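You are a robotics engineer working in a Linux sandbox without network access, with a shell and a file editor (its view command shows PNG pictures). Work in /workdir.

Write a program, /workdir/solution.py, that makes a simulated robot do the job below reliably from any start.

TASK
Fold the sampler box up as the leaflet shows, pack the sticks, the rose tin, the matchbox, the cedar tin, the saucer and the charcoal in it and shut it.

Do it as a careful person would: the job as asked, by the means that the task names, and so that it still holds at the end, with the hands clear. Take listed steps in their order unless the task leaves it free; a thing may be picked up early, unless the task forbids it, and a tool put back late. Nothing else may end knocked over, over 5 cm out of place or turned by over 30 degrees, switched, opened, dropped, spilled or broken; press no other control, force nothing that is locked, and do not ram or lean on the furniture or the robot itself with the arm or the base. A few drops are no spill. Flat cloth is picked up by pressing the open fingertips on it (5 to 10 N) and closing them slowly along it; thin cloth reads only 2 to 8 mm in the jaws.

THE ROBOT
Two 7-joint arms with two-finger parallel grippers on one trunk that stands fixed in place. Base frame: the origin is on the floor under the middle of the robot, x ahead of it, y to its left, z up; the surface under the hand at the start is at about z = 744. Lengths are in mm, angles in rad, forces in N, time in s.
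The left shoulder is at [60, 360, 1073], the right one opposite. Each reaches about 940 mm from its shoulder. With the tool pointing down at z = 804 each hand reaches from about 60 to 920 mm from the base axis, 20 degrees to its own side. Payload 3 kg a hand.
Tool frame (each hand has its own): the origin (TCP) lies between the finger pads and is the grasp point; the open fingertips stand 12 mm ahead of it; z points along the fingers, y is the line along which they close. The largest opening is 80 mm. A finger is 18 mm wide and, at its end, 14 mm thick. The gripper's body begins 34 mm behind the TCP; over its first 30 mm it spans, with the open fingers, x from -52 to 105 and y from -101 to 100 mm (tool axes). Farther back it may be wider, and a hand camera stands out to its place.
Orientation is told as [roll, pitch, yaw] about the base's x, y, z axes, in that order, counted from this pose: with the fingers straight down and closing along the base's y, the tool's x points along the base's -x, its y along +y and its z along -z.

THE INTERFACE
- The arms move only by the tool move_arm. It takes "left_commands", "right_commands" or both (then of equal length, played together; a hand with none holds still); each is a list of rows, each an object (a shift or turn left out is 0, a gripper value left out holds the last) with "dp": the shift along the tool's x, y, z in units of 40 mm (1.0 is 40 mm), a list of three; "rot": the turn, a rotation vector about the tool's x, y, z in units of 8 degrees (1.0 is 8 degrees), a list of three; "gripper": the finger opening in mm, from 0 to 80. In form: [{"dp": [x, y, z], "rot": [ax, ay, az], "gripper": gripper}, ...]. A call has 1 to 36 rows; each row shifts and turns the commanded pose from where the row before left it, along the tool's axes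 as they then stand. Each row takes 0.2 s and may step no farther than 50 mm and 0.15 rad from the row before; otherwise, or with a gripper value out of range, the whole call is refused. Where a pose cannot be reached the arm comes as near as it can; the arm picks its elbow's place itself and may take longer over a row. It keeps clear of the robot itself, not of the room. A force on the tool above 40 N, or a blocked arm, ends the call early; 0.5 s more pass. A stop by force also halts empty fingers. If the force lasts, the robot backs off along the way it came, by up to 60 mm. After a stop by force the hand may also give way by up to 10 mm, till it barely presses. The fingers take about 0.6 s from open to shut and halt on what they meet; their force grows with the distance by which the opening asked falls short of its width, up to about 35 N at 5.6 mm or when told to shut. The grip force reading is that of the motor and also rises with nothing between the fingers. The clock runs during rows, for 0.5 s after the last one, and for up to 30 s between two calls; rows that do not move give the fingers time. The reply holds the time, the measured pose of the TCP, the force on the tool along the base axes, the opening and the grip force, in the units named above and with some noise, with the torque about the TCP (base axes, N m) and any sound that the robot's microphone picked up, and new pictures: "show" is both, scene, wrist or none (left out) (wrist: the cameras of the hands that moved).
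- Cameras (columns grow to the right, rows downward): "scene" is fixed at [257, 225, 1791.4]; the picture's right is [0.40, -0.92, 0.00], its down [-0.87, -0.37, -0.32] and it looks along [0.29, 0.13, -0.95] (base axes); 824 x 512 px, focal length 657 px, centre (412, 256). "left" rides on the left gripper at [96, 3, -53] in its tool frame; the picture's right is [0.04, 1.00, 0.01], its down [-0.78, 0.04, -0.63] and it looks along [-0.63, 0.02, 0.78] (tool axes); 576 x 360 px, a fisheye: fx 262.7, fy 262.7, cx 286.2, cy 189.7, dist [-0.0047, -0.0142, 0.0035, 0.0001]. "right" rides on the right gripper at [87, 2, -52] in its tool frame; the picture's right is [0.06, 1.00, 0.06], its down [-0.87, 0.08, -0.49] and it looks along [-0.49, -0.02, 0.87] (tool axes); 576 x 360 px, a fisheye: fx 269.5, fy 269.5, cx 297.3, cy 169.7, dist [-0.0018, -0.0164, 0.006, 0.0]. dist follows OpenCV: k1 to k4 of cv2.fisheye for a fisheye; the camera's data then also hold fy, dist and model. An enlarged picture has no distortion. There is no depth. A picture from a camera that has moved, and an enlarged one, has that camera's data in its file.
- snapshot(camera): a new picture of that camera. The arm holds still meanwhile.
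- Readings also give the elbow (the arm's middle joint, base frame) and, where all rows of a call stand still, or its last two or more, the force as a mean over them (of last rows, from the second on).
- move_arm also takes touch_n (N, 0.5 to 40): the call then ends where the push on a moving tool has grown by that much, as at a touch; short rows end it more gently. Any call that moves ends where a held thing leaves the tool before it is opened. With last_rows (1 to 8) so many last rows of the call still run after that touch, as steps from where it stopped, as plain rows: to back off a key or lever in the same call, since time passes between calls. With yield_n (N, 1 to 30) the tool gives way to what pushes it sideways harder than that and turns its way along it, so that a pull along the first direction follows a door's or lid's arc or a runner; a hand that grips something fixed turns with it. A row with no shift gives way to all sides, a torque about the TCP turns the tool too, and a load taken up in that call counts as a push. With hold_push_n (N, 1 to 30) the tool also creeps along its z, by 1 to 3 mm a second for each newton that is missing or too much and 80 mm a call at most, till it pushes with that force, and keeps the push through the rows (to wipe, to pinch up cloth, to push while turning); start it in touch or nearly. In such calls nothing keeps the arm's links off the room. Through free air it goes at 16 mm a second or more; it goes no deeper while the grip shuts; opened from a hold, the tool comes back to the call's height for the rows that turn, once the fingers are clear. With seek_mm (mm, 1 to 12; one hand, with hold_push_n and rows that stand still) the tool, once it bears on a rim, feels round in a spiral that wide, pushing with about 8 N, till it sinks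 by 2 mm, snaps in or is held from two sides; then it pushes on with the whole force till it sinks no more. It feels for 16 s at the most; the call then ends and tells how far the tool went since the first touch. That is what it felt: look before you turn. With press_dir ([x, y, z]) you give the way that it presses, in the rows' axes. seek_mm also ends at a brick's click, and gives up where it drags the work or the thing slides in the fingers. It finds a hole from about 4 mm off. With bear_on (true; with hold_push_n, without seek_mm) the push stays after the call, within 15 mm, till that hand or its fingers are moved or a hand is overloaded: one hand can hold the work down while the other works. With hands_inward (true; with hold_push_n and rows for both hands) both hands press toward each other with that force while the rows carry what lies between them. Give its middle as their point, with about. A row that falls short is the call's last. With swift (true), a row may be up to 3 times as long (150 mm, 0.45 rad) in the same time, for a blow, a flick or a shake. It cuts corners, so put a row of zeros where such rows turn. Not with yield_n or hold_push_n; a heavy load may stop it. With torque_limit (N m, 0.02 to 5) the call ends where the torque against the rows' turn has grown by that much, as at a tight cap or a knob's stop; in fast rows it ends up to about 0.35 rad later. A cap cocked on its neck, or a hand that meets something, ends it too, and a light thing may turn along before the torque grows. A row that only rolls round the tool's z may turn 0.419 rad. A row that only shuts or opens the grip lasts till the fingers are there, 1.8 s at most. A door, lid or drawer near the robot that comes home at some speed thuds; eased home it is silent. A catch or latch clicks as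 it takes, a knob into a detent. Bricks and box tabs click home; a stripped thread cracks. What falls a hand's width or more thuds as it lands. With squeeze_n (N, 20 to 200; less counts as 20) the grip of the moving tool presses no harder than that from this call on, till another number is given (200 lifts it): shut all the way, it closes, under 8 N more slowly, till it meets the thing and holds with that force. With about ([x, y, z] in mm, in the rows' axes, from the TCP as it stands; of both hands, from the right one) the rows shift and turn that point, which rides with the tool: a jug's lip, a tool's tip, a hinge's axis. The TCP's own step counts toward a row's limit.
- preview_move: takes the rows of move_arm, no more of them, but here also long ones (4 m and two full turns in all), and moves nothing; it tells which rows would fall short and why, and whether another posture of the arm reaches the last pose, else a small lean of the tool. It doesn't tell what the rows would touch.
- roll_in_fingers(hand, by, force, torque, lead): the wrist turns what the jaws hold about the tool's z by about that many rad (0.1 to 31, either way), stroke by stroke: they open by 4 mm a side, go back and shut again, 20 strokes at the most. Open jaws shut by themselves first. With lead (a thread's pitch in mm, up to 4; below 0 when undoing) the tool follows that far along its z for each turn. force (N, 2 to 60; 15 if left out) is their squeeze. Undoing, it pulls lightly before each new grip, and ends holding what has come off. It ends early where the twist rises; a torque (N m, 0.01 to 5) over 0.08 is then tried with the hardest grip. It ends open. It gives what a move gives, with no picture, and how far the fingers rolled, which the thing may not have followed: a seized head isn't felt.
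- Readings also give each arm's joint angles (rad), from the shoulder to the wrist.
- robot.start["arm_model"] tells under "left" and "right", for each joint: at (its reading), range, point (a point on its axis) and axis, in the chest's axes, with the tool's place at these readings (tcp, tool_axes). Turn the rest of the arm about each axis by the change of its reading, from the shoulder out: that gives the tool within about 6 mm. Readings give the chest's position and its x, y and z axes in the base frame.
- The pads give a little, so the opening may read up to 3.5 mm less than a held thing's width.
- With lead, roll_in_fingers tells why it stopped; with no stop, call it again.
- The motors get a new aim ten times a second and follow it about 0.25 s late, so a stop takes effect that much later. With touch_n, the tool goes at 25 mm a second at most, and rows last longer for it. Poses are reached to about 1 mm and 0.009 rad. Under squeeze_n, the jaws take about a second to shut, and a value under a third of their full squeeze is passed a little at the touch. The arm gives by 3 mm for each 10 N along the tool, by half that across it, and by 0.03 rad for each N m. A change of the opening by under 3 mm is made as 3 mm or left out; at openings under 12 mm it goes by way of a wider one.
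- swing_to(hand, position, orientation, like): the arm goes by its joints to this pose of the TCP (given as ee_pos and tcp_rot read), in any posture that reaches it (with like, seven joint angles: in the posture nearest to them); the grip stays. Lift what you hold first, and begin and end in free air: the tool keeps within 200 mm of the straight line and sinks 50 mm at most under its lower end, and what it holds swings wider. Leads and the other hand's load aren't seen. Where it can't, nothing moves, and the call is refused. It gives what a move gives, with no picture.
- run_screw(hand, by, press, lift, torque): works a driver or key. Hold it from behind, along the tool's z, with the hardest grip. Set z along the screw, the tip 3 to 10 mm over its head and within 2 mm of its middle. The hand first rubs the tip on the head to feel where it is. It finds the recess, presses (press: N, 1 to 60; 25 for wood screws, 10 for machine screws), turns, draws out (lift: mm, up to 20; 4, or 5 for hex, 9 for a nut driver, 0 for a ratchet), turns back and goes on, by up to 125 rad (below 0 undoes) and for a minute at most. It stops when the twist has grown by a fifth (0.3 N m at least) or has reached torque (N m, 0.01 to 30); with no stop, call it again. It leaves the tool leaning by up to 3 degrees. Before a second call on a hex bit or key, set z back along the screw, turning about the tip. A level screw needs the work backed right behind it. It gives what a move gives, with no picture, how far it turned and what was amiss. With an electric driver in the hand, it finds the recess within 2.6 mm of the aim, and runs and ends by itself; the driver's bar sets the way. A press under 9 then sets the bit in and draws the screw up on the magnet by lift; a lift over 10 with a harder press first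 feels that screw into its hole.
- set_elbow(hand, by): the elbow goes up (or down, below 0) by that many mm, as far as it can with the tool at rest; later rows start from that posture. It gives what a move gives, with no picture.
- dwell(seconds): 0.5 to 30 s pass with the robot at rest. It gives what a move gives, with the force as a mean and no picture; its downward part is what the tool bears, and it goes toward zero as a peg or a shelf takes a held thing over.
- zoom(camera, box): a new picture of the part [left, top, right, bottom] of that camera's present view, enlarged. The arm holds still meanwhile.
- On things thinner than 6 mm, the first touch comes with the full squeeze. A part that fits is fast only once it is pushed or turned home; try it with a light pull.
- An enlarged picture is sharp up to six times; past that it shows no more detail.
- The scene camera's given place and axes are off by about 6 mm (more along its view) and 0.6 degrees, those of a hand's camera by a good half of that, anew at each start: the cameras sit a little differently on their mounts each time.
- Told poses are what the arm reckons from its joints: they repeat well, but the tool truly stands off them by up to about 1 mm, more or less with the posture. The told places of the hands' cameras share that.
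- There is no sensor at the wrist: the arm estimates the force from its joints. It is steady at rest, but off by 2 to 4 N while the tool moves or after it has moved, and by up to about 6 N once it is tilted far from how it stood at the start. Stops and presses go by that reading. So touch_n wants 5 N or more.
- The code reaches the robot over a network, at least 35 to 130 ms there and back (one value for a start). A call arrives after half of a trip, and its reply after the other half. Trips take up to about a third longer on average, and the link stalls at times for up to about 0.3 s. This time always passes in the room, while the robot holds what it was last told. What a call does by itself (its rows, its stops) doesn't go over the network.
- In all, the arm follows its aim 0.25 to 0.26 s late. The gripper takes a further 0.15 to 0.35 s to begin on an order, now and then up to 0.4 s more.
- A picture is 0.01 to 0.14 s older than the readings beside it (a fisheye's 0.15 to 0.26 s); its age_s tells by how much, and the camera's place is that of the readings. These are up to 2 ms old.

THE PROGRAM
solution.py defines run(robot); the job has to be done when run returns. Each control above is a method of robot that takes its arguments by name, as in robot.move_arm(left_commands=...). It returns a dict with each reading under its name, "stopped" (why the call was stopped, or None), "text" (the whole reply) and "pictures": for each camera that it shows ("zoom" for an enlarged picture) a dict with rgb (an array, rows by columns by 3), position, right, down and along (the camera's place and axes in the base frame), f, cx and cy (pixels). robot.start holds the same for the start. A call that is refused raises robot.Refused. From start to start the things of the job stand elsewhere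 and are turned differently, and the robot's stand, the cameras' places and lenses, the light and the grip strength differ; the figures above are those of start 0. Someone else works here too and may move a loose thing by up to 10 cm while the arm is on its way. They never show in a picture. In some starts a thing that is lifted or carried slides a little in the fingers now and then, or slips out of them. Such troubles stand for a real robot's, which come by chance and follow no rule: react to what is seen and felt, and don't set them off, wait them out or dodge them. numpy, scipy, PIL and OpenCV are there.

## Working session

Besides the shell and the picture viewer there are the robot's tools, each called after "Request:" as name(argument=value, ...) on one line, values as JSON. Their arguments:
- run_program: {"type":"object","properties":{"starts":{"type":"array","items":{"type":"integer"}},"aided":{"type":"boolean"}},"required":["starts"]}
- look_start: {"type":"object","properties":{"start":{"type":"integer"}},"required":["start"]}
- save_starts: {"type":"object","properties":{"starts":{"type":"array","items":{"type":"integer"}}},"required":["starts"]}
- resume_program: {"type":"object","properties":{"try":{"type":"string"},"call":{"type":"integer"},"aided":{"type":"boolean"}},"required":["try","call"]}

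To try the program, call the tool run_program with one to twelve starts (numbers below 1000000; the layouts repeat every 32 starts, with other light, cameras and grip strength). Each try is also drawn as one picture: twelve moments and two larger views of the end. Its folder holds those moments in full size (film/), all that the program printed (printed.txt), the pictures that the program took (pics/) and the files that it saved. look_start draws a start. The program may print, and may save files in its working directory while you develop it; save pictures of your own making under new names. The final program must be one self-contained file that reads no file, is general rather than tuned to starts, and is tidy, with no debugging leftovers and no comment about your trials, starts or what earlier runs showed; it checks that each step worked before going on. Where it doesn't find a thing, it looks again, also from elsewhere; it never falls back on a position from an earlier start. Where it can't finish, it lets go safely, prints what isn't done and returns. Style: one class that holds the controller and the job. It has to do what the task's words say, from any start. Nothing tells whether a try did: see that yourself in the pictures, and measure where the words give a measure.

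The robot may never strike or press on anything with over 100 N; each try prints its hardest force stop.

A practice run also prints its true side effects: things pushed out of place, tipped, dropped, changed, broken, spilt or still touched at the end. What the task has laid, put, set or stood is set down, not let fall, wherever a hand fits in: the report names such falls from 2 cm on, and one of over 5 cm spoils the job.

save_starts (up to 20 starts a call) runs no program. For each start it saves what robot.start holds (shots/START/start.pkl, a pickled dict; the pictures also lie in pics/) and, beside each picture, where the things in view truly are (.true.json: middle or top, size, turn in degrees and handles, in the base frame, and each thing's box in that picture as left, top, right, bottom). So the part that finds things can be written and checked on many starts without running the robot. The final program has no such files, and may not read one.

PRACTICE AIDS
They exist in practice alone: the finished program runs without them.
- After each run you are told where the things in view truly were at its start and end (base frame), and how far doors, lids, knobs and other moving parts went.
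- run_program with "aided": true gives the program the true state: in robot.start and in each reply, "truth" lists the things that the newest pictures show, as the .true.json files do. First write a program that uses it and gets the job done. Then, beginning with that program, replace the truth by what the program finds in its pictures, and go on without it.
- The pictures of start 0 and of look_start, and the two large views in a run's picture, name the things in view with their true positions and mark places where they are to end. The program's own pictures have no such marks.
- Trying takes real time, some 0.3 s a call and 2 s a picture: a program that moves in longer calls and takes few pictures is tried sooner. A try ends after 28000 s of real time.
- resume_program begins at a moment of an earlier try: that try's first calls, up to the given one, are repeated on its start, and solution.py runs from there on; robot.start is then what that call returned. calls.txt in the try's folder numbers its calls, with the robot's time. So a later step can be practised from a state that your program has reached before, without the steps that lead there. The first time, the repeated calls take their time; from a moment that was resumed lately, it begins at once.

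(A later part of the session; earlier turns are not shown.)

```bash
cd /workdir && ls && wc -l src/* dev/*.py
```

```text
__pycache__
dev
out
pics
runs
shots
solution.py
src
start0
   192 src/a_model.py
   233 src/b_vision.py
   121 src/c_arm.py
   198 src/e_job.py
   295 src/f_fold.py
     9 src/h_main.py
    17 dev/e1.py
    12 dev/e10.py
    18 dev/e11.py
     7 dev/e12.py
    34 dev/e2.py
    28 dev/e3.py
    33 dev/e4.py
    19 dev/e5.py
    24 dev/e6.py
    23 dev/e7.py
    32 dev/e8.py
    25 dev/e9.py
   127 dev/f.py
    85 dev/hook.py
    23 dev/j1.py
    27 dev/j2.py
    12 dev/j3.py
    43 dev/kin.py
   156 dev/lib.py
    22 dev/lid1.py
    26 dev/lid2.py
    17 dev/lid3.py
    27 dev/load.py
     6 dev/m.py
    12 dev/mont.py
    23 dev/ortho.py
    35 dev/pack.py
    13 dev/t_col.py
    63 dev/t_dry.py
    13 dev/t_edge.py
     7 dev/t_find.py
    19 dev/t_map.py
    11 dev/t_o.py
    13 dev/tile.py
  2100 total
```

```bash
cd /workdir && cat src/a_model.py src/b_vision.py
```

```text
"""Folds the sampler box, packs it and shuts it.

Lengths are in mm and angles in degrees, joint angles aside. The box frame has its origin on the
table under the middle of the box's floor, X across the table away from the robot, Y toward the
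lid and Z up. "Near" and "far" name the two sides as the robot sees them.
"""
import math

import cv2
import numpy as np
from scipy.optimize import minimize
from scipy.spatial.transform import Rotation

HANDS = ('left', 'right')
OTHER = {'left': 'right', 'right': 'left'}
DOWN = np.diag([-1.0, 1.0, -1.0])       # tool axes at roll = pitch = yaw = 0
TIP = 12.0                              # fingertips ahead of the TCP
CARD = 3.0                              # thickness of the card


# ---------------------------------------------------------------------------------------------
# Geometry
# ---------------------------------------------------------------------------------------------

def vec(*values):
    return np.array(values, float)


def cos(degrees):
    return math.cos(math.radians(degrees))


def sin(degrees):
    return math.sin(math.radians(degrees))


def turn(axis, degrees):
    """Rotation matrix about a unit axis."""
    x, y, z = axis
    c, s = cos(degrees), sin(degrees)
    k = 1 - c
    return np.array([[c + x * x * k, x * y * k - z * s, x * z * k + y * s],
                     [y * x * k + z * s, c + y * y * k, y * z * k - x * s],
                     [z * x * k - y * s, z * y * k + x * s, c + z * z * k]])


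def rx(degrees):
    return turn((1, 0, 0), degrees)


def ry(degrees):
    return turn((0, 1, 0), degrees)


def rz(degrees):
    return turn((0, 0, 1), degrees)


def rotvec(matrix):
    return Rotation.from_matrix(matrix).as_rotvec()


def rotation(vector):
    return Rotation.from_rotvec(vector).as_matrix()


def wrap(degrees, period=360):
    return (degrees + period / 2) % period - period / 2


def prism(outline, bottom, top):
    """Half spaces (normal, offset) of a convex prism; the first is its top. Always twelve."""
    points = np.array(outline, float)
    planes = [(0, 0, 1, top), (0, 0, -1, -bottom)]
    for a, b in zip(points, np.roll(points, -1, 0)):
        normal = vec(b[1] - a[1], a[0] - b[0]) / np.linalg.norm(b - a)
        normal *= np.sign(normal @ (a - points.mean(0)))
        planes.append((*normal, 0, normal @ a))
    return np.array(planes + planes[-1:] * (12 - len(planes)))


def block(x0, x1, y0, y1, z0, z1):
    return prism([(x0, y0), (x1, y0), (x1, y1), (x0, y1)], z0, z1)


def placed(planes, position, axes):
    normals = planes[:, :3] @ axes.T
    return np.c_[normals, planes[:, 3] + normals @ position]


def cast(origin, rays, solids):
    """For each ray, the first solid that it meets (-1 for none) and the face through which."""
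    first = np.full(len(rays), -1)
    face = np.zeros(len(rays), int)
    depth = np.full(len(rays), np.inf)
    for index, planes in enumerate(solids):
        slope = rays @ planes[:, :3].T + 1e-12
        reach = (planes[:, 3] - planes[:, :3] @ origin) / slope
        entries = np.where(slope < 0, reach, -np.inf)
        entry = entries.max(1)
        hit = (entry < np.where(slope > 0, reach, np.inf).min(1)) & (entry > 0) & (entry < depth)
        first[hit], face[hit], depth[hit] = index, entries[hit].argmax(1), entry[hit]
    return first, face


# ---------------------------------------------------------------------------------------------
# The blank
# ---------------------------------------------------------------------------------------------

def both_sides(half):
    return half + [(-x, y) for x, y in reversed(half)]


def cut_pattern():
    """name: (parent, a point on the hinge, the way outward from it, outline), parents first."""
    panels = {
        'floor': (None, (0, 0), (0, 1), both_sides([(86.5, -86.5), (86.5, 86.5)])),
        'front wall': ('floor', (0, -86.5), (0, -1), both_sides([(87.8, -135.6), (87.8, -86.5)])),
        'wall top': ('front wall', (0, -135.6), (0, -1), both_sides([(83.7, -142.5), (83.7, -135.6)])),
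        'inner wall': ('wall top', (0, -142.5), (0, -1), both_sides([(80.8, -190), (83.7, -142.5)])),
        'back wall': ('floor', (0, 86.5), (0, 1), both_sides([(86.5, 86.5), (86.5, 135.5)])),
        'lid': ('back wall', (0, 135.5), (0, 1), both_sides([(82.2, 135.5), (82.2, 299)])),
        'flap': ('lid', (0, 299), (0, 1), both_sides([(77.5, 299), (65.7, 339.5)])),
    }
    for side, sign in (('near', -1), ('far', 1)):
        for name, parent, hinge, outward, outline in (
                ('side', 'floor', (86.5, 0), (1, 0), [(86.5, -83.2), (135.5, -83.2), (135.5, 83.2), (86.5, 83.2)]),
                ('front ear', side + ' side', (0, -83.2), (0, -1),
                 [(89.6, -83.2), (133.5, -83.2), (133.5, -123.5), (123.5, -143.5), (89.6, -143.5)]),
                ('back ear', side + ' side', (0, 83.2), (0, 1),
                 [(89.6, 83.2), (133.5, 83.2), (133.5, 120), (123.5, 140), (89.6, 140)]),
                ('wing', 'lid', (82.2, 0), (1, 0),
                 [(82.2, 142), (90.3, 143.5), (98.4, 149), (106.8, 158.5), (115, 171), (123, 186.5),
                  (123, 276.2), (82.2, 292)])):
            panels[f'{side} {name}'] = (parent, (sign * hinge[0], hinge[1]), (sign * outward[0], outward[1]),
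                                        [(sign * x, y) for x, y in outline])
    return panels


PANELS = cut_pattern()
HINGES = list(PANELS)[1:]
SLOTS = [[(sign * 29.5, -82.4), (sign * 66, -82.4), (sign * 66, -77.9), (sign * 29.5, -77.9)] for sign in (-1, 1)]
TABS = [[(sign * 30, -190), (sign * 65.3, -190), (sign * 63.5, -193), (sign * 32, -193)] for sign in (-1, 1)]
# Pieces as a camera sees them: (panel, outline, bottom, top, whether the top face is white).
PIECES = ([(name, panel[3], 0, CARD, True) for name, panel in PANELS.items()]
          + [('inner wall', tab, 0, CARD, True) for tab in TABS]
          + [('floor', slot, CARD, CARD + 0.05, False) for slot in SLOTS])
PIECE_SOLIDS = [prism(*piece[1:4]) for piece in PIECES]


def panel_frames(box):
    """Where each panel is in the base frame, for a box state: x, y, z, yaw and the hinge angles."""
    frames = {'floor': (vec(box['x'], box['y'], box['z']), rz(box['yaw']))}
    for name in HINGES:
        parent, hinge, outward, _ = PANELS[name]
        position, axes = frames[parent]
        pivot = vec(*hinge, CARD / 2)
        fold = turn((outward[1], -outward[0], 0), box[name])
        frames[name] = position + axes @ (pivot - fold @ pivot), axes @ fold
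    return frames


def edge_samples(spacing=5.0):
    """Points along all cut edges of the flat blank, with their directions and their pieces."""
    points, directions, pieces = [], [], []
    for index, (_, outline, bottom, top, white) in enumerate(PIECES):
        for z in (top, bottom) if white else (top,):
            corners = np.array([(x, y, z) for x, y in outline])
            for a, b in zip(corners, np.roll(corners, -1, 0)):
                count = int(np.linalg.norm(b - a) / spacing)
                points += [a + (b - a) * (k + 0.5) / count for k in range(count)]
                directions += [(b - a) / np.linalg.norm(b - a)] * count
                pieces += [index] * count
    return np.array(points), np.array(directions), np.array(pieces)


EDGE_POINTS, EDGE_DIRECTIONS, EDGE_PIECES = edge_samples()


def edges_at(box, chosen=slice(None)):
    """The chosen edge samples and their directions in the base frame."""
    frames = panel_frames(box)
    position = np.array([frames[piece[0]][0] for piece in PIECES])[EDGE_PIECES[chosen]]
    axes = np.array([frames[piece[0]][1] for piece in PIECES])[EDGE_PIECES[chosen]]
    return (position + np.einsum('nij,nj->ni', axes, EDGE_POINTS[chosen]),
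            np.einsum('nij,nj->ni', axes, EDGE_DIRECTIONS[chosen]))


def flat_box(x, y, z, yaw):
    return dict(x=x, y=y, z=z, yaw=yaw, **dict.fromkeys(HINGES, 0.0))


# ---------------------------------------------------------------------------------------------
# Cameras
# ---------------------------------------------------------------------------------------------

def camera_axes(camera):
    return np.array([camera['right'], camera['down'], camera['along']], float).T


def fisheye(camera, angle):
    k = camera['dist']
    return angle * (1 + k[0] * angle ** 2 + k[1] * angle ** 4 + k[2] * angle ** 6 + k[3] * angle ** 8)


def project(camera, points):
    local = (points - camera['position']) @ camera_axes(camera)
    if camera.get('model') == 'fisheye':
        radius = np.maximum(np.linalg.norm(local[..., :2], axis=-1), 1e-9)
        scale = fisheye(camera, np.minimum(np.arctan2(radius, local[..., 2]), 1.5)) / radius
    else:
        scale = 1 / np.maximum(local[..., 2], 1.0)
    focal = vec(camera['f'], camera.get('fy', camera['f']))
    return vec(camera['cx'], camera['cy']) - 0.5 + focal * local[..., :2] * scale[..., None]


def rays(camera, pixels):
    flat = (pixels + 0.5 - vec(camera['cx'], camera['cy'])) / vec(camera['f'], camera.get('fy', camera['f']))
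    radius = np.maximum(np.linalg.norm(flat, axis=-1, keepdims=True), 1e-9)
    angle = np.arctan(radius)
    if camera.get('model') == 'fisheye':
        angle = radius.copy()
        for _ in range(4):
            angle -= fisheye(camera, angle) - radius
    return np.concatenate([flat / radius * np.sin(angle), np.cos(angle)], -1) @ camera_axes(camera).T


def sample(image, pixels):
    """Bilinear lookup at a two-dimensional array of pixels; NaN outside the picture."""
    pixels = np.clip(pixels, -9, 9999).astype(np.float32)
    return cv2.remap(image, pixels[..., 0], pixels[..., 1], cv2.INTER_LINEAR, borderValue=(np.nan,) * 3)


def log_colour(rgb, blur=0.7):
    return np.log(cv2.GaussianBlur(rgb.astype(np.float32), (0, 0), blur) + 8)


def find_blank(camera, height):
    """Best match (score, box state) for the flat blank's outline anywhere in front of the robot."""
    cell = 3.0
    xs, ys = np.arange(100, 1100, cell), np.arange(-650, 1000, cell)
    grid = np.stack([*np.meshgrid(xs, ys), np.full((len(ys), len(xs)), height)], -1)
    colour = log_colour(camera['rgb'])
    pale = cv2.GaussianBlur(sample(2 * colour[..., 2] - colour[..., 0], project(camera, grid)), (0, 0), 1.0)
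    slope = np.nan_to_num(np.stack([cv2.Sobel(pale, -1, 1, 0), cv2.Sobel(pale, -1, 0, 1)], -1) / 8)
    slope = cv2.GaussianBlur(slope / (np.linalg.norm(slope, axis=-1, keepdims=True) + 0.1), (0, 0), 1.0)
    best = (0.0, None)
    middle, half = vec(0, 75), 100
    for yaw in np.arange(-60, 76, 1.5):
        axes = rz(yaw)[:2, :2]
        shape = np.zeros((2 * half + 1, 2 * half + 1), np.float32)
        for panel in PANELS.values():
            cv2.fillPoly(shape, [np.int32(16 * ((panel[3] - middle) @ axes.T / cell + half))], 1.0, shift=4)
        shape = cv2.morphologyEx(shape, cv2.MORPH_CLOSE, np.ones((3, 3)))
        outline = np.stack([cv2.Sobel(shape, -1, 1, 0), cv2.Sobel(shape, -1, 0, 1)], -1)
        scores = cv2.matchTemplate(slope, outline / np.linalg.norm(outline, axis=-1).sum(), cv2.TM_CCORR)
        _, score, _, (column, row) = cv2.minMaxLoc(scores)
        if score > best[0]:
            best = score, flat_box(*(vec(xs[column + half], ys[row + half]) - axes @ middle), height, yaw)
    return best


def corrected(camera, error):
    """The camera shifted by error[:3] and turned by error[3:], both in its own axes."""
    axes = camera_axes(camera)
    right, down, along = (axes @ rotation(np.radians(error[3:]))).T
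    return dict(camera, position=camera['position'] + axes @ error[:3], right=right, down=down, along=along)


def tint_of(colour):
    """Red over green and green over blue, in logarithms: the same in light and in shade."""
    return colour[..., :2] - colour[..., 1:]


def ramp(value, low, high):
    return np.clip((value - low) / (high - low), 0, 1)


def on_level(camera, pixels, height):
    """The points at this height that the pixels show."""
    sight = rays(camera, pixels)
    return camera['position'] + sight * (height - camera['position'][2]) / np.minimum(sight[..., 2:], -1e-3)


def box_solids(box):
    frames = panel_frames(box)
    return [placed(solid, *frames[piece[0]]) for solid, piece in zip(PIECE_SOLIDS, PIECES)]


def palette_of(camera, box, blockers, palette):
    """The tints of the card's white and of the table in this picture, where it shows enough of them."""
    height, width = camera['rgb'].shape[:2]
    pixels = np.stack(np.meshgrid(np.arange(5, width, 10), np.arange(5, height, 10)), -1).reshape(-1, 2)
    pixels = pixels[rays(camera, pixels) @ camera['along'] > cos(55)]
    first, face = cast(camera['position'], rays(camera, pixels), box_solids(box) + blockers)
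    origin, axes = panel_frames(box)['floor']
    x, y, _ = ((on_level(camera, pixels, box['z']) - origin) @ axes).T
    white = (first >= 0) & (first < len(PANELS)) & (face == 0)
    wood = (first < 0) & (x > -55) & (x < 150) & (y > -330) & (y < 420)
    tint = tint_of(log_colour(camera['rgb'], 1.5))[pixels[:, 1], pixels[:, 0]]
    return [np.median(tint[mask], 0) if mask.sum() >= 25 else old for mask, old in zip((white, wood), palette)]


def materials(rgb, palette):
    """How much each pixel looks like the card's white inside, its red outside, and the table."""
    white, wood = palette
    colour = log_colour(rgb)
    tint = tint_of(colour) - white
    warmth = tint @ (wood - white) / max((wood - white) @ (wood - white), 0.015)
    lit = ramp(colour[..., 1], math.log(45), math.log(70))
    red = ramp(tint[..., 0] - tint[..., 1], 0.3, 0.55) * ramp(tint[..., 0], 0.15, 0.3)
    return np.stack([lit * (1 - red) * np.clip(1 - warmth, 0, 1.1), red,
                     lit * (1 - red) * ramp(warmth, 0.3, 0.7)], -1).astype(np.float32)


def expected_edges(camera, box, blockers):
    """Edge samples at which white or red should end in this picture.

    Gives their numbers, pixels, normals (out of that colour) and materials (0 white, 1 red).
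    """
    points, directions = edges_at(box)
    pixels = project(camera, points)
    tangents = project(camera, points + directions) - pixels
    lengths = np.linalg.norm(tangents, axis=1)
    height, width = camera['rgb'].shape[:2]
    sight = points - camera['position']
    distance = np.linalg.norm(sight, axis=1)
    ids = np.flatnonzero((pixels > 6).all(1) & (pixels < (width - 6, height - 6)).all(1)
                         & (sight @ camera['along'] > cos(60) * distance) & (lengths * distance > 0.3 * camera['f']))
    pixels, normals = pixels[ids], tangents[ids, ::-1] * (1, -1) / lengths[ids, None]
    probes = pixels[:, None] + vec(-3, -0.3, 0.3, 3)[:, None] * normals[:, None]
    first, face = (a.reshape(-1, 4) for a in cast(camera['position'], rays(camera, probes).reshape(-1, 3),
                                                  box_solids(box) + blockers))
    card = np.isin(first, [k for k, piece in enumerate(PIECES) if piece[4]])
    visible = (first[:, 1:3] == EDGE_PIECES[ids, None]).any(1) & (first < len(PIECES)).all(1)
    found = []
    for material, shown in enumerate((card & (face == 0), card & (face > 0))):
        for sign, pattern in ((1, (1, 1, 0, 0)), (-1, (0, 0, 1, 1))):
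            keep = visible & (shown == pattern).all(1)
            found.append((ids[keep], pixels[keep], sign * normals[keep], np.full(keep.sum(), material)))
    return [np.concatenate(column) for column in zip(*found)]


def seek_edges(view, pixels, normals, kinds, reach):
    """How far along its normal each expected edge really is, in pixels; NaN where it isn't found."""
    if not len(pixels):
        return np.zeros(0)
    steps = np.arange(-math.ceil(reach.max()) - 4, math.ceil(reach.max()) + 5)
    line = pixels[:, None] + steps[:, None] * normals[:, None]
    rows = np.arange(len(pixels))
    shown = sample(view['materials'], line)[rows, :, kinds]
    inside = (shown[:, 1:-7] + shown[:, 2:-6] + shown[:, 3:-5]) / 3
    outside = (shown[:, 5:-3] + shown[:, 6:-2] + shown[:, 7:-1]) / 3
    offsets = steps[4:-4] / reach[:, None]
    contrast = np.nan_to_num(inside - outside) * (abs(offsets) <= 1)
    coarse = (contrast * (1 - 0.3 * offsets ** 2)).argmax(1)
    brightness = np.nan_to_num(sample(view['brightness'], line)) * np.where(kinds, -1, 1)[:, None]
    near = coarse[:, None] + np.arange(2, 6)
    fall = np.maximum(brightness[rows[:, None], near] - brightness[rows[:, None], near + 1], 0.5) ** 2
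    fine = (fall * (steps[near] + 0.5)).sum(1) / fall.sum(1)
    return np.where(contrast[rows, coarse] > 0.45, fine, np.nan)


def fit_box(views, box, slack, errors, camera_slack=None, reaches=(14, 9, 6, 4, 2.5, 2)):
    """Adjusts the box state, and the errors of the cameras in camera_slack, to the views.

    slack tells how far each named part of the state may be off. Returns the state, the errors,
    the share of the expected edges that were found, and how far each part may still be off.
    """
    camera_slack = camera_slack or {}
    names = list(slack)
    spread = np.concatenate([[slack[name] for name in names], *camera_slack.values()])

    def unpack(change):
        state = dict(box, **{name: box[name] + step for name, step in zip(names, change)})
        steps = dict(zip(camera_slack, change[len(names):].reshape(-1, 6)))
        return state, {name: error + steps.get(name, 0) for name, error in errors.items()}

    def misses(change, matches):
        state, mounts = unpack(change)
        return np.concatenate([((project(corrected(view, mounts[view['name']]), edges_at(state, ids)[0]) - goals)
                                * normals).sum(1) / unit for view, ids, goals, normals, unit in matches])

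    change = np.zeros(len(spread))
    prior = np.diag(spread ** -2.0)
    for reach in reaches:
        state, mounts = unpack(change)
        matches, expected = [], 0
        for view in views:
            camera = corrected(view, mounts[view['name']])
            ids, pixels, normals, kinds = expected_edges(camera, state, view['blockers'])
            unit = np.maximum(camera['f'] / np.linalg.norm(edges_at(state, ids)[0] - camera['position'], axis=1), 1.0)
            offsets = seek_edges(view, pixels, normals, kinds, reach * unit)
            keep = np.isfinite(offsets)
            matches.append((view, ids[keep], (pixels + offsets[:, None] * normals)[keep], normals[keep], unit[keep]))
            expected += len(ids)
        miss = misses(change, matches)
        slopes = np.stack([(misses(change + 0.01 * step, matches) - miss) / 0.01 for step in np.eye(len(change))], 1)
        for _ in range(6):
            weights = 0.5 / (1 + (miss / (0.3 * reach)) ** 2)
            stiffness = slopes.T @ (weights[:, None] * slopes) + prior
            step = -np.linalg.solve(stiffness, slopes.T @ (weights * miss) + prior @ change)
            change, miss = change + step, miss + slopes @ step
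    doubt = dict(zip(names, np.sqrt(np.diag(np.linalg.inv(stiffness)))))
    return *unpack(change), (abs(miss) < 1.2).sum() / max(expected, 30), doubt


def find_table_edge(cameras, box):
    """The table's near edge: a point on it, and the yaw of the way from it across the table."""
    origin, axes = panel_frames(box)['floor']
    across, along = np.meshgrid(np.arange(-300, -40, 2.0), np.arange(-450, 520, 8.0))
    best = (0.0, None, None)
    for skew in np.arange(-45, 45.1, 0.5):
        points = np.stack([across, along, 0 * across], -1) @ rz(skew).T
        covered = (abs(points[..., 0]) < 143) & (points[..., 1] > -200) & (points[..., 1] < 347)
        score = 0
        for camera in cameras:
            wood = sample(camera['materials'], project(camera, origin + points @ axes.T))[..., 2]
            wood[covered] = np.nan
            score = score + np.nansum(wood[:, 24:] * wood[:, 14:-10] * (1 - wood[:, 10:-14]) * (1 - wood[:, :-24]), 0)
        if score.max() > best[0]:
            best = score.max(), origin + axes @ rz(skew) @ vec(across[0, score.argmax() + 12], 0, 0), box['yaw'] + skew
    return best
```

```bash
cd /workdir && cat src/c_arm.py src/e_job.py
```

```text
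# ---------------------------------------------------------------------------------------------
# Arms
# ---------------------------------------------------------------------------------------------

ARM_LENGTH = 719.0                      # shoulder to wrist, stretched
WRIST_BACK, WRIST_ASIDE = 207.0, 88.0   # the wrist's place behind and beside the TCP


def arm_of(start, hand):
    """The arm's model in the base frame."""
    model = start['arm_model'][hand]
    chest, axes = vec(*start['chest position']), np.array(start['chest axes'])
    axis = np.array(model['axis']) @ axes
    return dict(at=vec(*model['at']), range=np.array(model['range']), point=np.array(model['point']) @ axes + chest,
                axis=axis / np.linalg.norm(axis, axis=1, keepdims=True), tcp=vec(*model['tcp']) @ axes + chest,
                tool=(np.array(model['tool_axes']) @ axes).T, side=1 if hand == 'left' else -1)


def forward(arm, joints):
    """For many postures at once: TCP, tool axes, a point on each joint, and the Jacobian."""
    axes, shift = np.tile(np.eye(3), (len(joints), 1, 1)), np.zeros((len(joints), 3))
    points, spins = [], []
    for point, axis, angle in zip(arm['point'], arm['axis'], (joints - arm['at']).T):
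        points.append(axes @ point + shift)
        spins.append(axes @ axis)
        axes = axes @ rotation(np.outer(angle, axis))
        shift = points[-1] - axes @ point
    tcp, points, spins = axes @ arm['tcp'] + shift, np.stack(points, 1), np.stack(spins, 1)
    jacobian = np.concatenate([np.cross(spins, tcp[:, None] - points) / 1000, spins], 2).transpose(0, 2, 1)
    return tcp, axes @ arm['tool'], points, jacobian


def solve(arm, joints, pose, rounds):
    """The postures nearest to the given ones that reach the pose, and by how much each misses it."""
    for _ in range(rounds):
        tcp, axes, _, jacobian = forward(arm, joints)
        miss = np.concatenate([(pose[0] - tcp) / 1000, rotvec(pose[1] @ axes.transpose(0, 2, 1))], 1)
        back = jacobian.transpose(0, 2, 1)
        step = (back @ np.linalg.solve(jacobian @ back + 1e-5 * np.eye(6), miss[..., None]))[..., 0]
        joints = np.clip(joints + step / np.maximum(abs(step).max(1, keepdims=True) / 0.3, 1), *arm['range'].T)
    return joints, abs(miss).max(1)


def between(a, b, share):
    return a[0] + (b[0] - a[0]) * share, a[1] @ rotation(rotvec(a[1].T @ b[1]) * share)


def steps_between(a, b, stride, twist):
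    angle = math.degrees(np.linalg.norm(rotvec(a[1].T @ b[1])))
    return max(1, math.ceil(np.linalg.norm(b[0] - a[0]) / stride), math.ceil(angle / twist))


def balls(arm, joints):
    """Middles and radii of balls that stand for the forearm, the wrist and the hand."""
    tcp, axes, points, jacobian = forward(arm, joints)
    elbow, wrist = points[:, 3], points[:, 4]
    forearm, motor = arm['side'] * jacobian[:, 3:, 4], -arm['side'] * jacobian[:, 3:, 5]
    parts = [(elbow, 85), (wrist + 280 * forearm, 62), (wrist + 190 * forearm + 30 * motor, 55),
             (wrist + 90 * forearm + 85 * motor, 38), (wrist + 80 * motor, 55), (wrist, 55)]
    parts += [(tcp + axes @ vec(*at), radius) for at, radius in (
        ((0, 0, -250), 50), ((0, 0, -200), 46), ((0, 0, -150), 46), ((0, 72, -65), 34), ((0, -72, -65), 34),
        ((-10, 0, -75), 44), ((92, 0, -65), 28), ((0, 0, -10), 25))]
    return np.stack([middle for middle, _ in parts], 1), vec(*[radius for _, radius in parts])


def clearance(ours, theirs):
    """The least gap between either forearm and the other arm with its hand."""
    gaps = np.linalg.norm(ours[0][:, :, None] - theirs[0][:, None], axis=-1) - ours[1][:, None] - theirs[1]
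    return np.minimum(gaps[:, :6].min((1, 2)), gaps[:, :, :6].min((1, 2)))


def comfort(arm, joints, other):
    """How far each posture is from limits, singular poses, the other arm and an awkward elbow; 1 is ample."""
    _, _, points, jacobian = forward(arm, joints)
    elbow = points[:, 3] - arm['point'][0]
    return np.min([np.minimum(joints - arm['range'][:, 0], arm['range'][:, 1] - joints).min(1) / 0.35,
                   np.linalg.svd(jacobian, compute_uv=False)[:, -1] / 0.07,
                   (clearance(balls(arm, joints), other) - 25) / 50 if other else np.ones(len(joints)),
                   (points[:, 3, 1] + 495) / 40, (elbow[:, 2] + 130) / 120, (elbow[:, 0] + 260) / 60], 0)


def good_postures(arm, now, poses, other, later):
    """Postures at the first pose from which the arm can follow all the poses, the best first.

    The other arm stays where it is meanwhile; for the later poses it is out of the way.
    """
    toward = poses[0][0] - arm['point'][0]
    bearing = -arm['side'] * math.atan2(toward[1], toward[0])
    seeds = [now] + [(bearing + swivel, lean, -swivel, 2.0, 0.5 * swivel * lean, 1.0, roll)
                     for swivel in np.arange(-1.8, 1.9, 0.3) for lean in (-0.4, 0.3, 0.8) for roll in (-2.4, 0.8)]
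    first, miss = solve(arm, np.array(seeds), poses[0], 30)
    first = first[miss < 1e-3]
    if not len(first):
        return []
    joints, worst = first, comfort(arm, first, other)
    for index, (a, b) in enumerate(zip([*poses, *later], [*poses[1:], *later]), 1):
        count = steps_between(a, b, 30, 8)
        for k in range(count):
            joints, miss = solve(arm, joints, between(a, b, (k + 1) / count), 3)
            worst = np.minimum(worst, comfort(arm, joints, index < len(poses) and other) - 100 * miss)
    start = forward(arm, now[None])[0]
    bulge = np.linalg.norm(forward(arm, (first + now) / 2)[0] - (start + poses[0][0]) / 2, axis=1)
    outward = balls(arm, joints)[0][:, 1:6, 1].mean(1) * arm['side']
    score = np.minimum(worst, 1) - np.maximum(bulge - 50, 0) / 60 + outward / 400 - 0.03 * abs(first - now).max(1)
    return [first[k] for k in np.argsort(-score) if worst[k] > 0.05]


def spare_reach(arm, pose):
    offset = pose[0] - WRIST_BACK * pose[1][:, 2] - arm['point'][0]
    along = offset @ pose[1][:, 2]
    return ARM_LENGTH - math.hypot(math.sqrt(offset @ offset - along ** 2) - WRIST_ASIDE, along)


def hand_solids(pose, opening):
    """Blocks that enclose a hand and its wrist."""
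    gap = opening / 2
    return [placed(solid, *pose) for solid in (
        block(-12, 12, gap - 2, gap + 30, -36, 15), block(-12, 12, -gap - 30, 2 - gap, -36, 15),
        block(-56, 36, -105, 105, -130, -31), block(30, 125, -40, 40, -110, -35), block(-75, 75, -75, 75, -330, -100))]


# ---------------------------------------------------------------------------------------------
# The job
# ---------------------------------------------------------------------------------------------

EAR_STROKE = [(116, 123), (70, 119), (52, 105), (45, 82), (52, 68), (60, 59), (45, 82), (45, 120)]


class Setback(Exception):
    """A move or a step did not go as it should."""


class BoxJob:
    """Moves the two arms, keeps track of the box and the things, and does the job."""

    def __init__(self, robot):
        self.robot = robot
        self.reading = robot.start
        self.arms = {hand: arm_of(robot.start, hand) for hand in HANDS}
        self.aim = {hand: self.measured(hand) for hand in HANDS}
        self.jaws = {hand: 80.0 for hand in HANDS}
        self.errors = {name: np.zeros(6) for name in (*HANDS, 'scene')}
        self.palettes = {name: [vec(0, 0.03), vec(0.12, 0.28)] for name in self.errors}
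        self.box = None
        self.edge = None
        self.doubt = {}

    # ----- Moving -----------------------------------------------------------------------------

    def measured(self, hand):
        axes = Rotation.from_euler('xyz', self.reading[hand + '_tcp_rot']).as_matrix() @ DOWN
        return vec(*self.reading[hand + '_ee_pos']), axes

    def joints(self, hand):
        return vec(*self.reading[hand + '_joint angles'])

    def opening(self, hand):
        return self.reading[hand + '_grip_width']

    def force(self, hand):
        return vec(*self.reading[hand + '_wrist_force'])

    def to_base(self, point):
        return vec(self.box['x'], self.box['y'], self.box['z']) + rz(self.box['yaw']) @ vec(*point)

    def to_box(self, point):
        return rz(-self.box['yaw']) @ (point - self.to_base((0, 0, 0)))

    def pose(self, point, turned, at=(0, 0, TIP), grip=None):
        """The pose that puts the tool's point `at` on a point of the box frame.

        `turned` is the turn, in the box's axes, from fingers down and closing along Y.
        """
        axes = rz(self.box['yaw']) @ turned @ DOWN
        return self.to_base(point) - axes @ vec(*at), axes, grip

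    def move(self, left=(), right=(), stride=40, twist=8, hold=0, **options):
        """Leads one hand or both through their poses, in rows of at most `stride` and `twist`."""
        ways = {hand: way for hand, way in zip(HANDS, (left, right)) if way}
        tracks = {hand: [(*self.aim[hand], self.jaws[hand])] for hand in ways}
        for goals in zip(*ways.values()):
            count = max(steps_between(tracks[hand][-1], goal, stride, twist) for hand, goal in zip(ways, goals))
            for hand, goal in zip(ways, goals):
                last = tracks[hand][-1]
                widen = 0 if goal[2] is None else goal[2] - last[2]
                tracks[hand] += [(*between(last, goal, k / count), last[2] + widen * k / count)
                                 for k in range(1, count + 1)]
        for track in tracks.values():
            track += track[-1:] * hold
        while len(track) > 1:
            rows = {}
            for hand, track in tracks.items():
                rows[hand + '_commands'] = [
                    dict(dp=(a[1].T @ (b[0] - a[0]) / 40).tolist(), rot=(np.degrees(rotvec(a[1].T @ b[1])) / 8).tolist(),
                         gripper=float(np.clip(b[2], 0, 80))) for a, b in zip(track, track[1:37])]
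                del track[:len(rows[hand + '_commands'])]
                self.aim[hand], self.jaws[hand] = track[0][:2], track[0][2]
            self.reading = self.robot.move_arm(**rows, **options)
            stopped = self.reading['stopped']
            short = [hand for hand in ways if self.fell_short(hand)]
            for hand in ways if stopped else short:
                self.aim[hand] = self.measured(hand)
            if stopped and 'left the tool' in stopped:
                return self.move(**{hand: way[-1:] for hand, way in ways.items()},
                                 stride=stride, twist=twist, hold=hold, **options)
            if stopped and 'touch_n' in options:
                break
            if stopped or short:
                raise Setback(stopped or f'the {short[0]} hand fell short')
        return self.reading

    def fell_short(self, hand):
        miss = np.linalg.norm(self.measured(hand)[0] - self.aim[hand][0])
        return hand + ' hand out of reach' in self.reading['text'] or miss > 4 + np.linalg.norm(self.force(hand)) / 2

    def go(self, hand, *poses, **options):
        return self.move(**{hand: poses}, **options)

    def shifted(self, hand, shift):
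        """The hand's aim, shifted along the box's axes."""
        return self.aim[hand][0] + rz(self.box['yaw']) @ vec(*shift), self.aim[hand][1], None

    def grip(self, hand, opening, hold=2, **options):
        self.jaws[hand] = opening
        self.go(hand, self.shifted(hand, (0, 0, 0)), hold=hold, **options)
        return self.opening(hand)

    def travel(self, hand, *poses, later=(), height=140):
        """Brings the hand above the first pose, in a posture from which it can follow them all."""
        level = self.box['z'] + height
        if self.aim[hand][0][2] < level - 5:
            self.go(hand, self.shifted(hand, (0, 0, level - self.aim[hand][0][2])))
        above = vec(*poses[0][0][:2], max(level, poses[0][0][2])), poses[0][1]
        other = balls(self.arms[OTHER[hand]], self.joints(OTHER[hand])[None])
        for posture in good_postures(self.arms[hand], self.joints(hand), [above, *poses], other, later)[:12]:
            try:
                self.reading = self.robot.swing_to(
                    hand=hand, position=above[0].tolist(), like=posture.tolist(),
                    orientation=Rotation.from_matrix(above[1] @ DOWN).as_euler('xyz').tolist())
            except self.robot.Refused:
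                continue
            self.aim[hand] = above
            if self.reading['stopped'] or self.fell_short(hand):
                self.aim[hand] = self.measured(hand)
                raise Setback(f'the {hand} arm was stopped on its way')
            return
        raise Setback(f'the {hand} arm has no posture for the next move')

    def within_reach(self, hand, pose):
        """A pose in free air, brought nearer to the shoulder or farther from it as need be."""
        position, axes, grip = pose
        away = (position - self.arms[hand]['point'][0]) * (1, 1, 0)
        position = position + away * max(0, 340 / np.linalg.norm(away) - 1)
        while spare_reach(self.arms[hand], (position, axes)) < 30:
            position = position - 5 * away / np.linalg.norm(away)
        return position, axes, grip

    def lean_to_reach(self, hand, pose_at, least=0):
        """The smallest lean with which pose_at(lean) is in reach."""
        return next((lean for lean in range(least, 45) if spare_reach(self.arms[hand], pose_at(lean)) > 14), 45)

    # ----- Looking ----------------------------------------------------------------------------

    def view(self, name, picture=None):
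        """A picture, with what is needed to fit the box to it."""
        picture = picture or self.robot.snapshot(camera=name)['pictures'][name]
        blockers = [solid for hand in HANDS for solid in hand_solids(self.measured(hand), self.opening(hand))]
        self.palettes[name] = palette_of(corrected(picture, self.errors[name]), self.box, blockers, self.palettes[name])
        return dict(picture, name=name, blockers=blockers, palette=self.palettes[name],
                    materials=materials(picture['rgb'], self.palettes[name]),
                    brightness=picture['rgb'][..., 1:].mean(2, dtype=np.float32))

    def look(self, *hands, expect=None):
        """Measures the box anew. `expect` holds guesses for the hinges that have just been moved."""
        expect = expect or {}
        self.box.update(expect)
        views = [self.view(hand) for hand in hands]
        slack = dict(x=8, y=8, yaw=4, **{name: 15 if name in expect else 2 for name in HINGES})
        self.box, _, share, self.doubt = fit_box(views, self.box, slack, self.errors)
        return share

    def from_edge(self, point=(0, 0, 0)):
        """How far a point of the box frame lies behind the table's edge."""
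        return (self.to_base(point) - self.edge[0]) @ rz(self.edge[1])[:, 0]

    def locate_blank(self):
        pictures = self.robot.start['pictures']
        for shift in (150, 150, 0):
            score, self.box = max((find_blank(picture, 742) for picture in pictures.values()), key=lambda found: found[0])
            if score > 0.33:
                views = [self.view(name, pictures[name]) for name in HANDS]
                self.box = fit_box(views, self.box, dict(x=30, y=30, z=6, yaw=3), self.errors, reaches=(45, 30, 20, 12, 8))[0]
                return
            self.move(*[[(self.aim[hand][0] + vec(0, sign * shift, 0), self.aim[hand][1], None)]
                        for hand, sign in zip(HANDS, (1, 0))])
            pictures = {name: self.robot.snapshot(camera=name)['pictures'][name] for name in self.errors}
        raise Setback('the blank is nowhere to be seen')

    def survey(self):
        """Finds the blank, the table's height and edge, and how the hands' cameras really sit."""
        self.locate_blank()
        views = []
        for x, yaw, height in ((-70, 0, 150), (0, 90, 180), (10, 180, 150), (0, 90, 100)):
            for hand, y, sign in (('left', 200, -1), ('right', -130, 1)):
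                self.travel(hand, self.within_reach(hand, self.pose((x, y, height), rz(sign * yaw))), height=100)
            self.reading = self.robot.dwell(seconds=0.5)
            views += [self.view(hand) for hand in HANDS]
        cameras = dict.fromkeys(HANDS, vec(4, 4, 4, 0.5, 0.5, 0.5))
        self.box = fit_box(views, self.box, dict(x=10, y=10, z=8, yaw=2), self.errors, cameras, (25, 14, 8, 4, 2))[0]
        self.go('left', self.pose((30, 200, 14), rz(-90), grip=0))
        if not self.go('left', self.pose((30, 200, -8), rz(-90)), stride=0.8, touch_n=7)['stopped']:
            raise Setback('the table is not felt where it is seen')
        self.box['z'] = self.measured('left')[0][2] - TIP - CARD
        self.go('left', self.pose((30, 200, 100), rz(-90)))
        self.box, self.errors, share, _ = fit_box(views, self.box, dict(x=5, y=5, yaw=1), self.errors, cameras)
        support, *self.edge = find_table_edge([corrected(view, self.errors[view['name']]) for view in views[2:6]], self.box)
        if share < 0.5 or support < 20:
            raise Setback('the blank or the edge of the table is not seen well enough')
```

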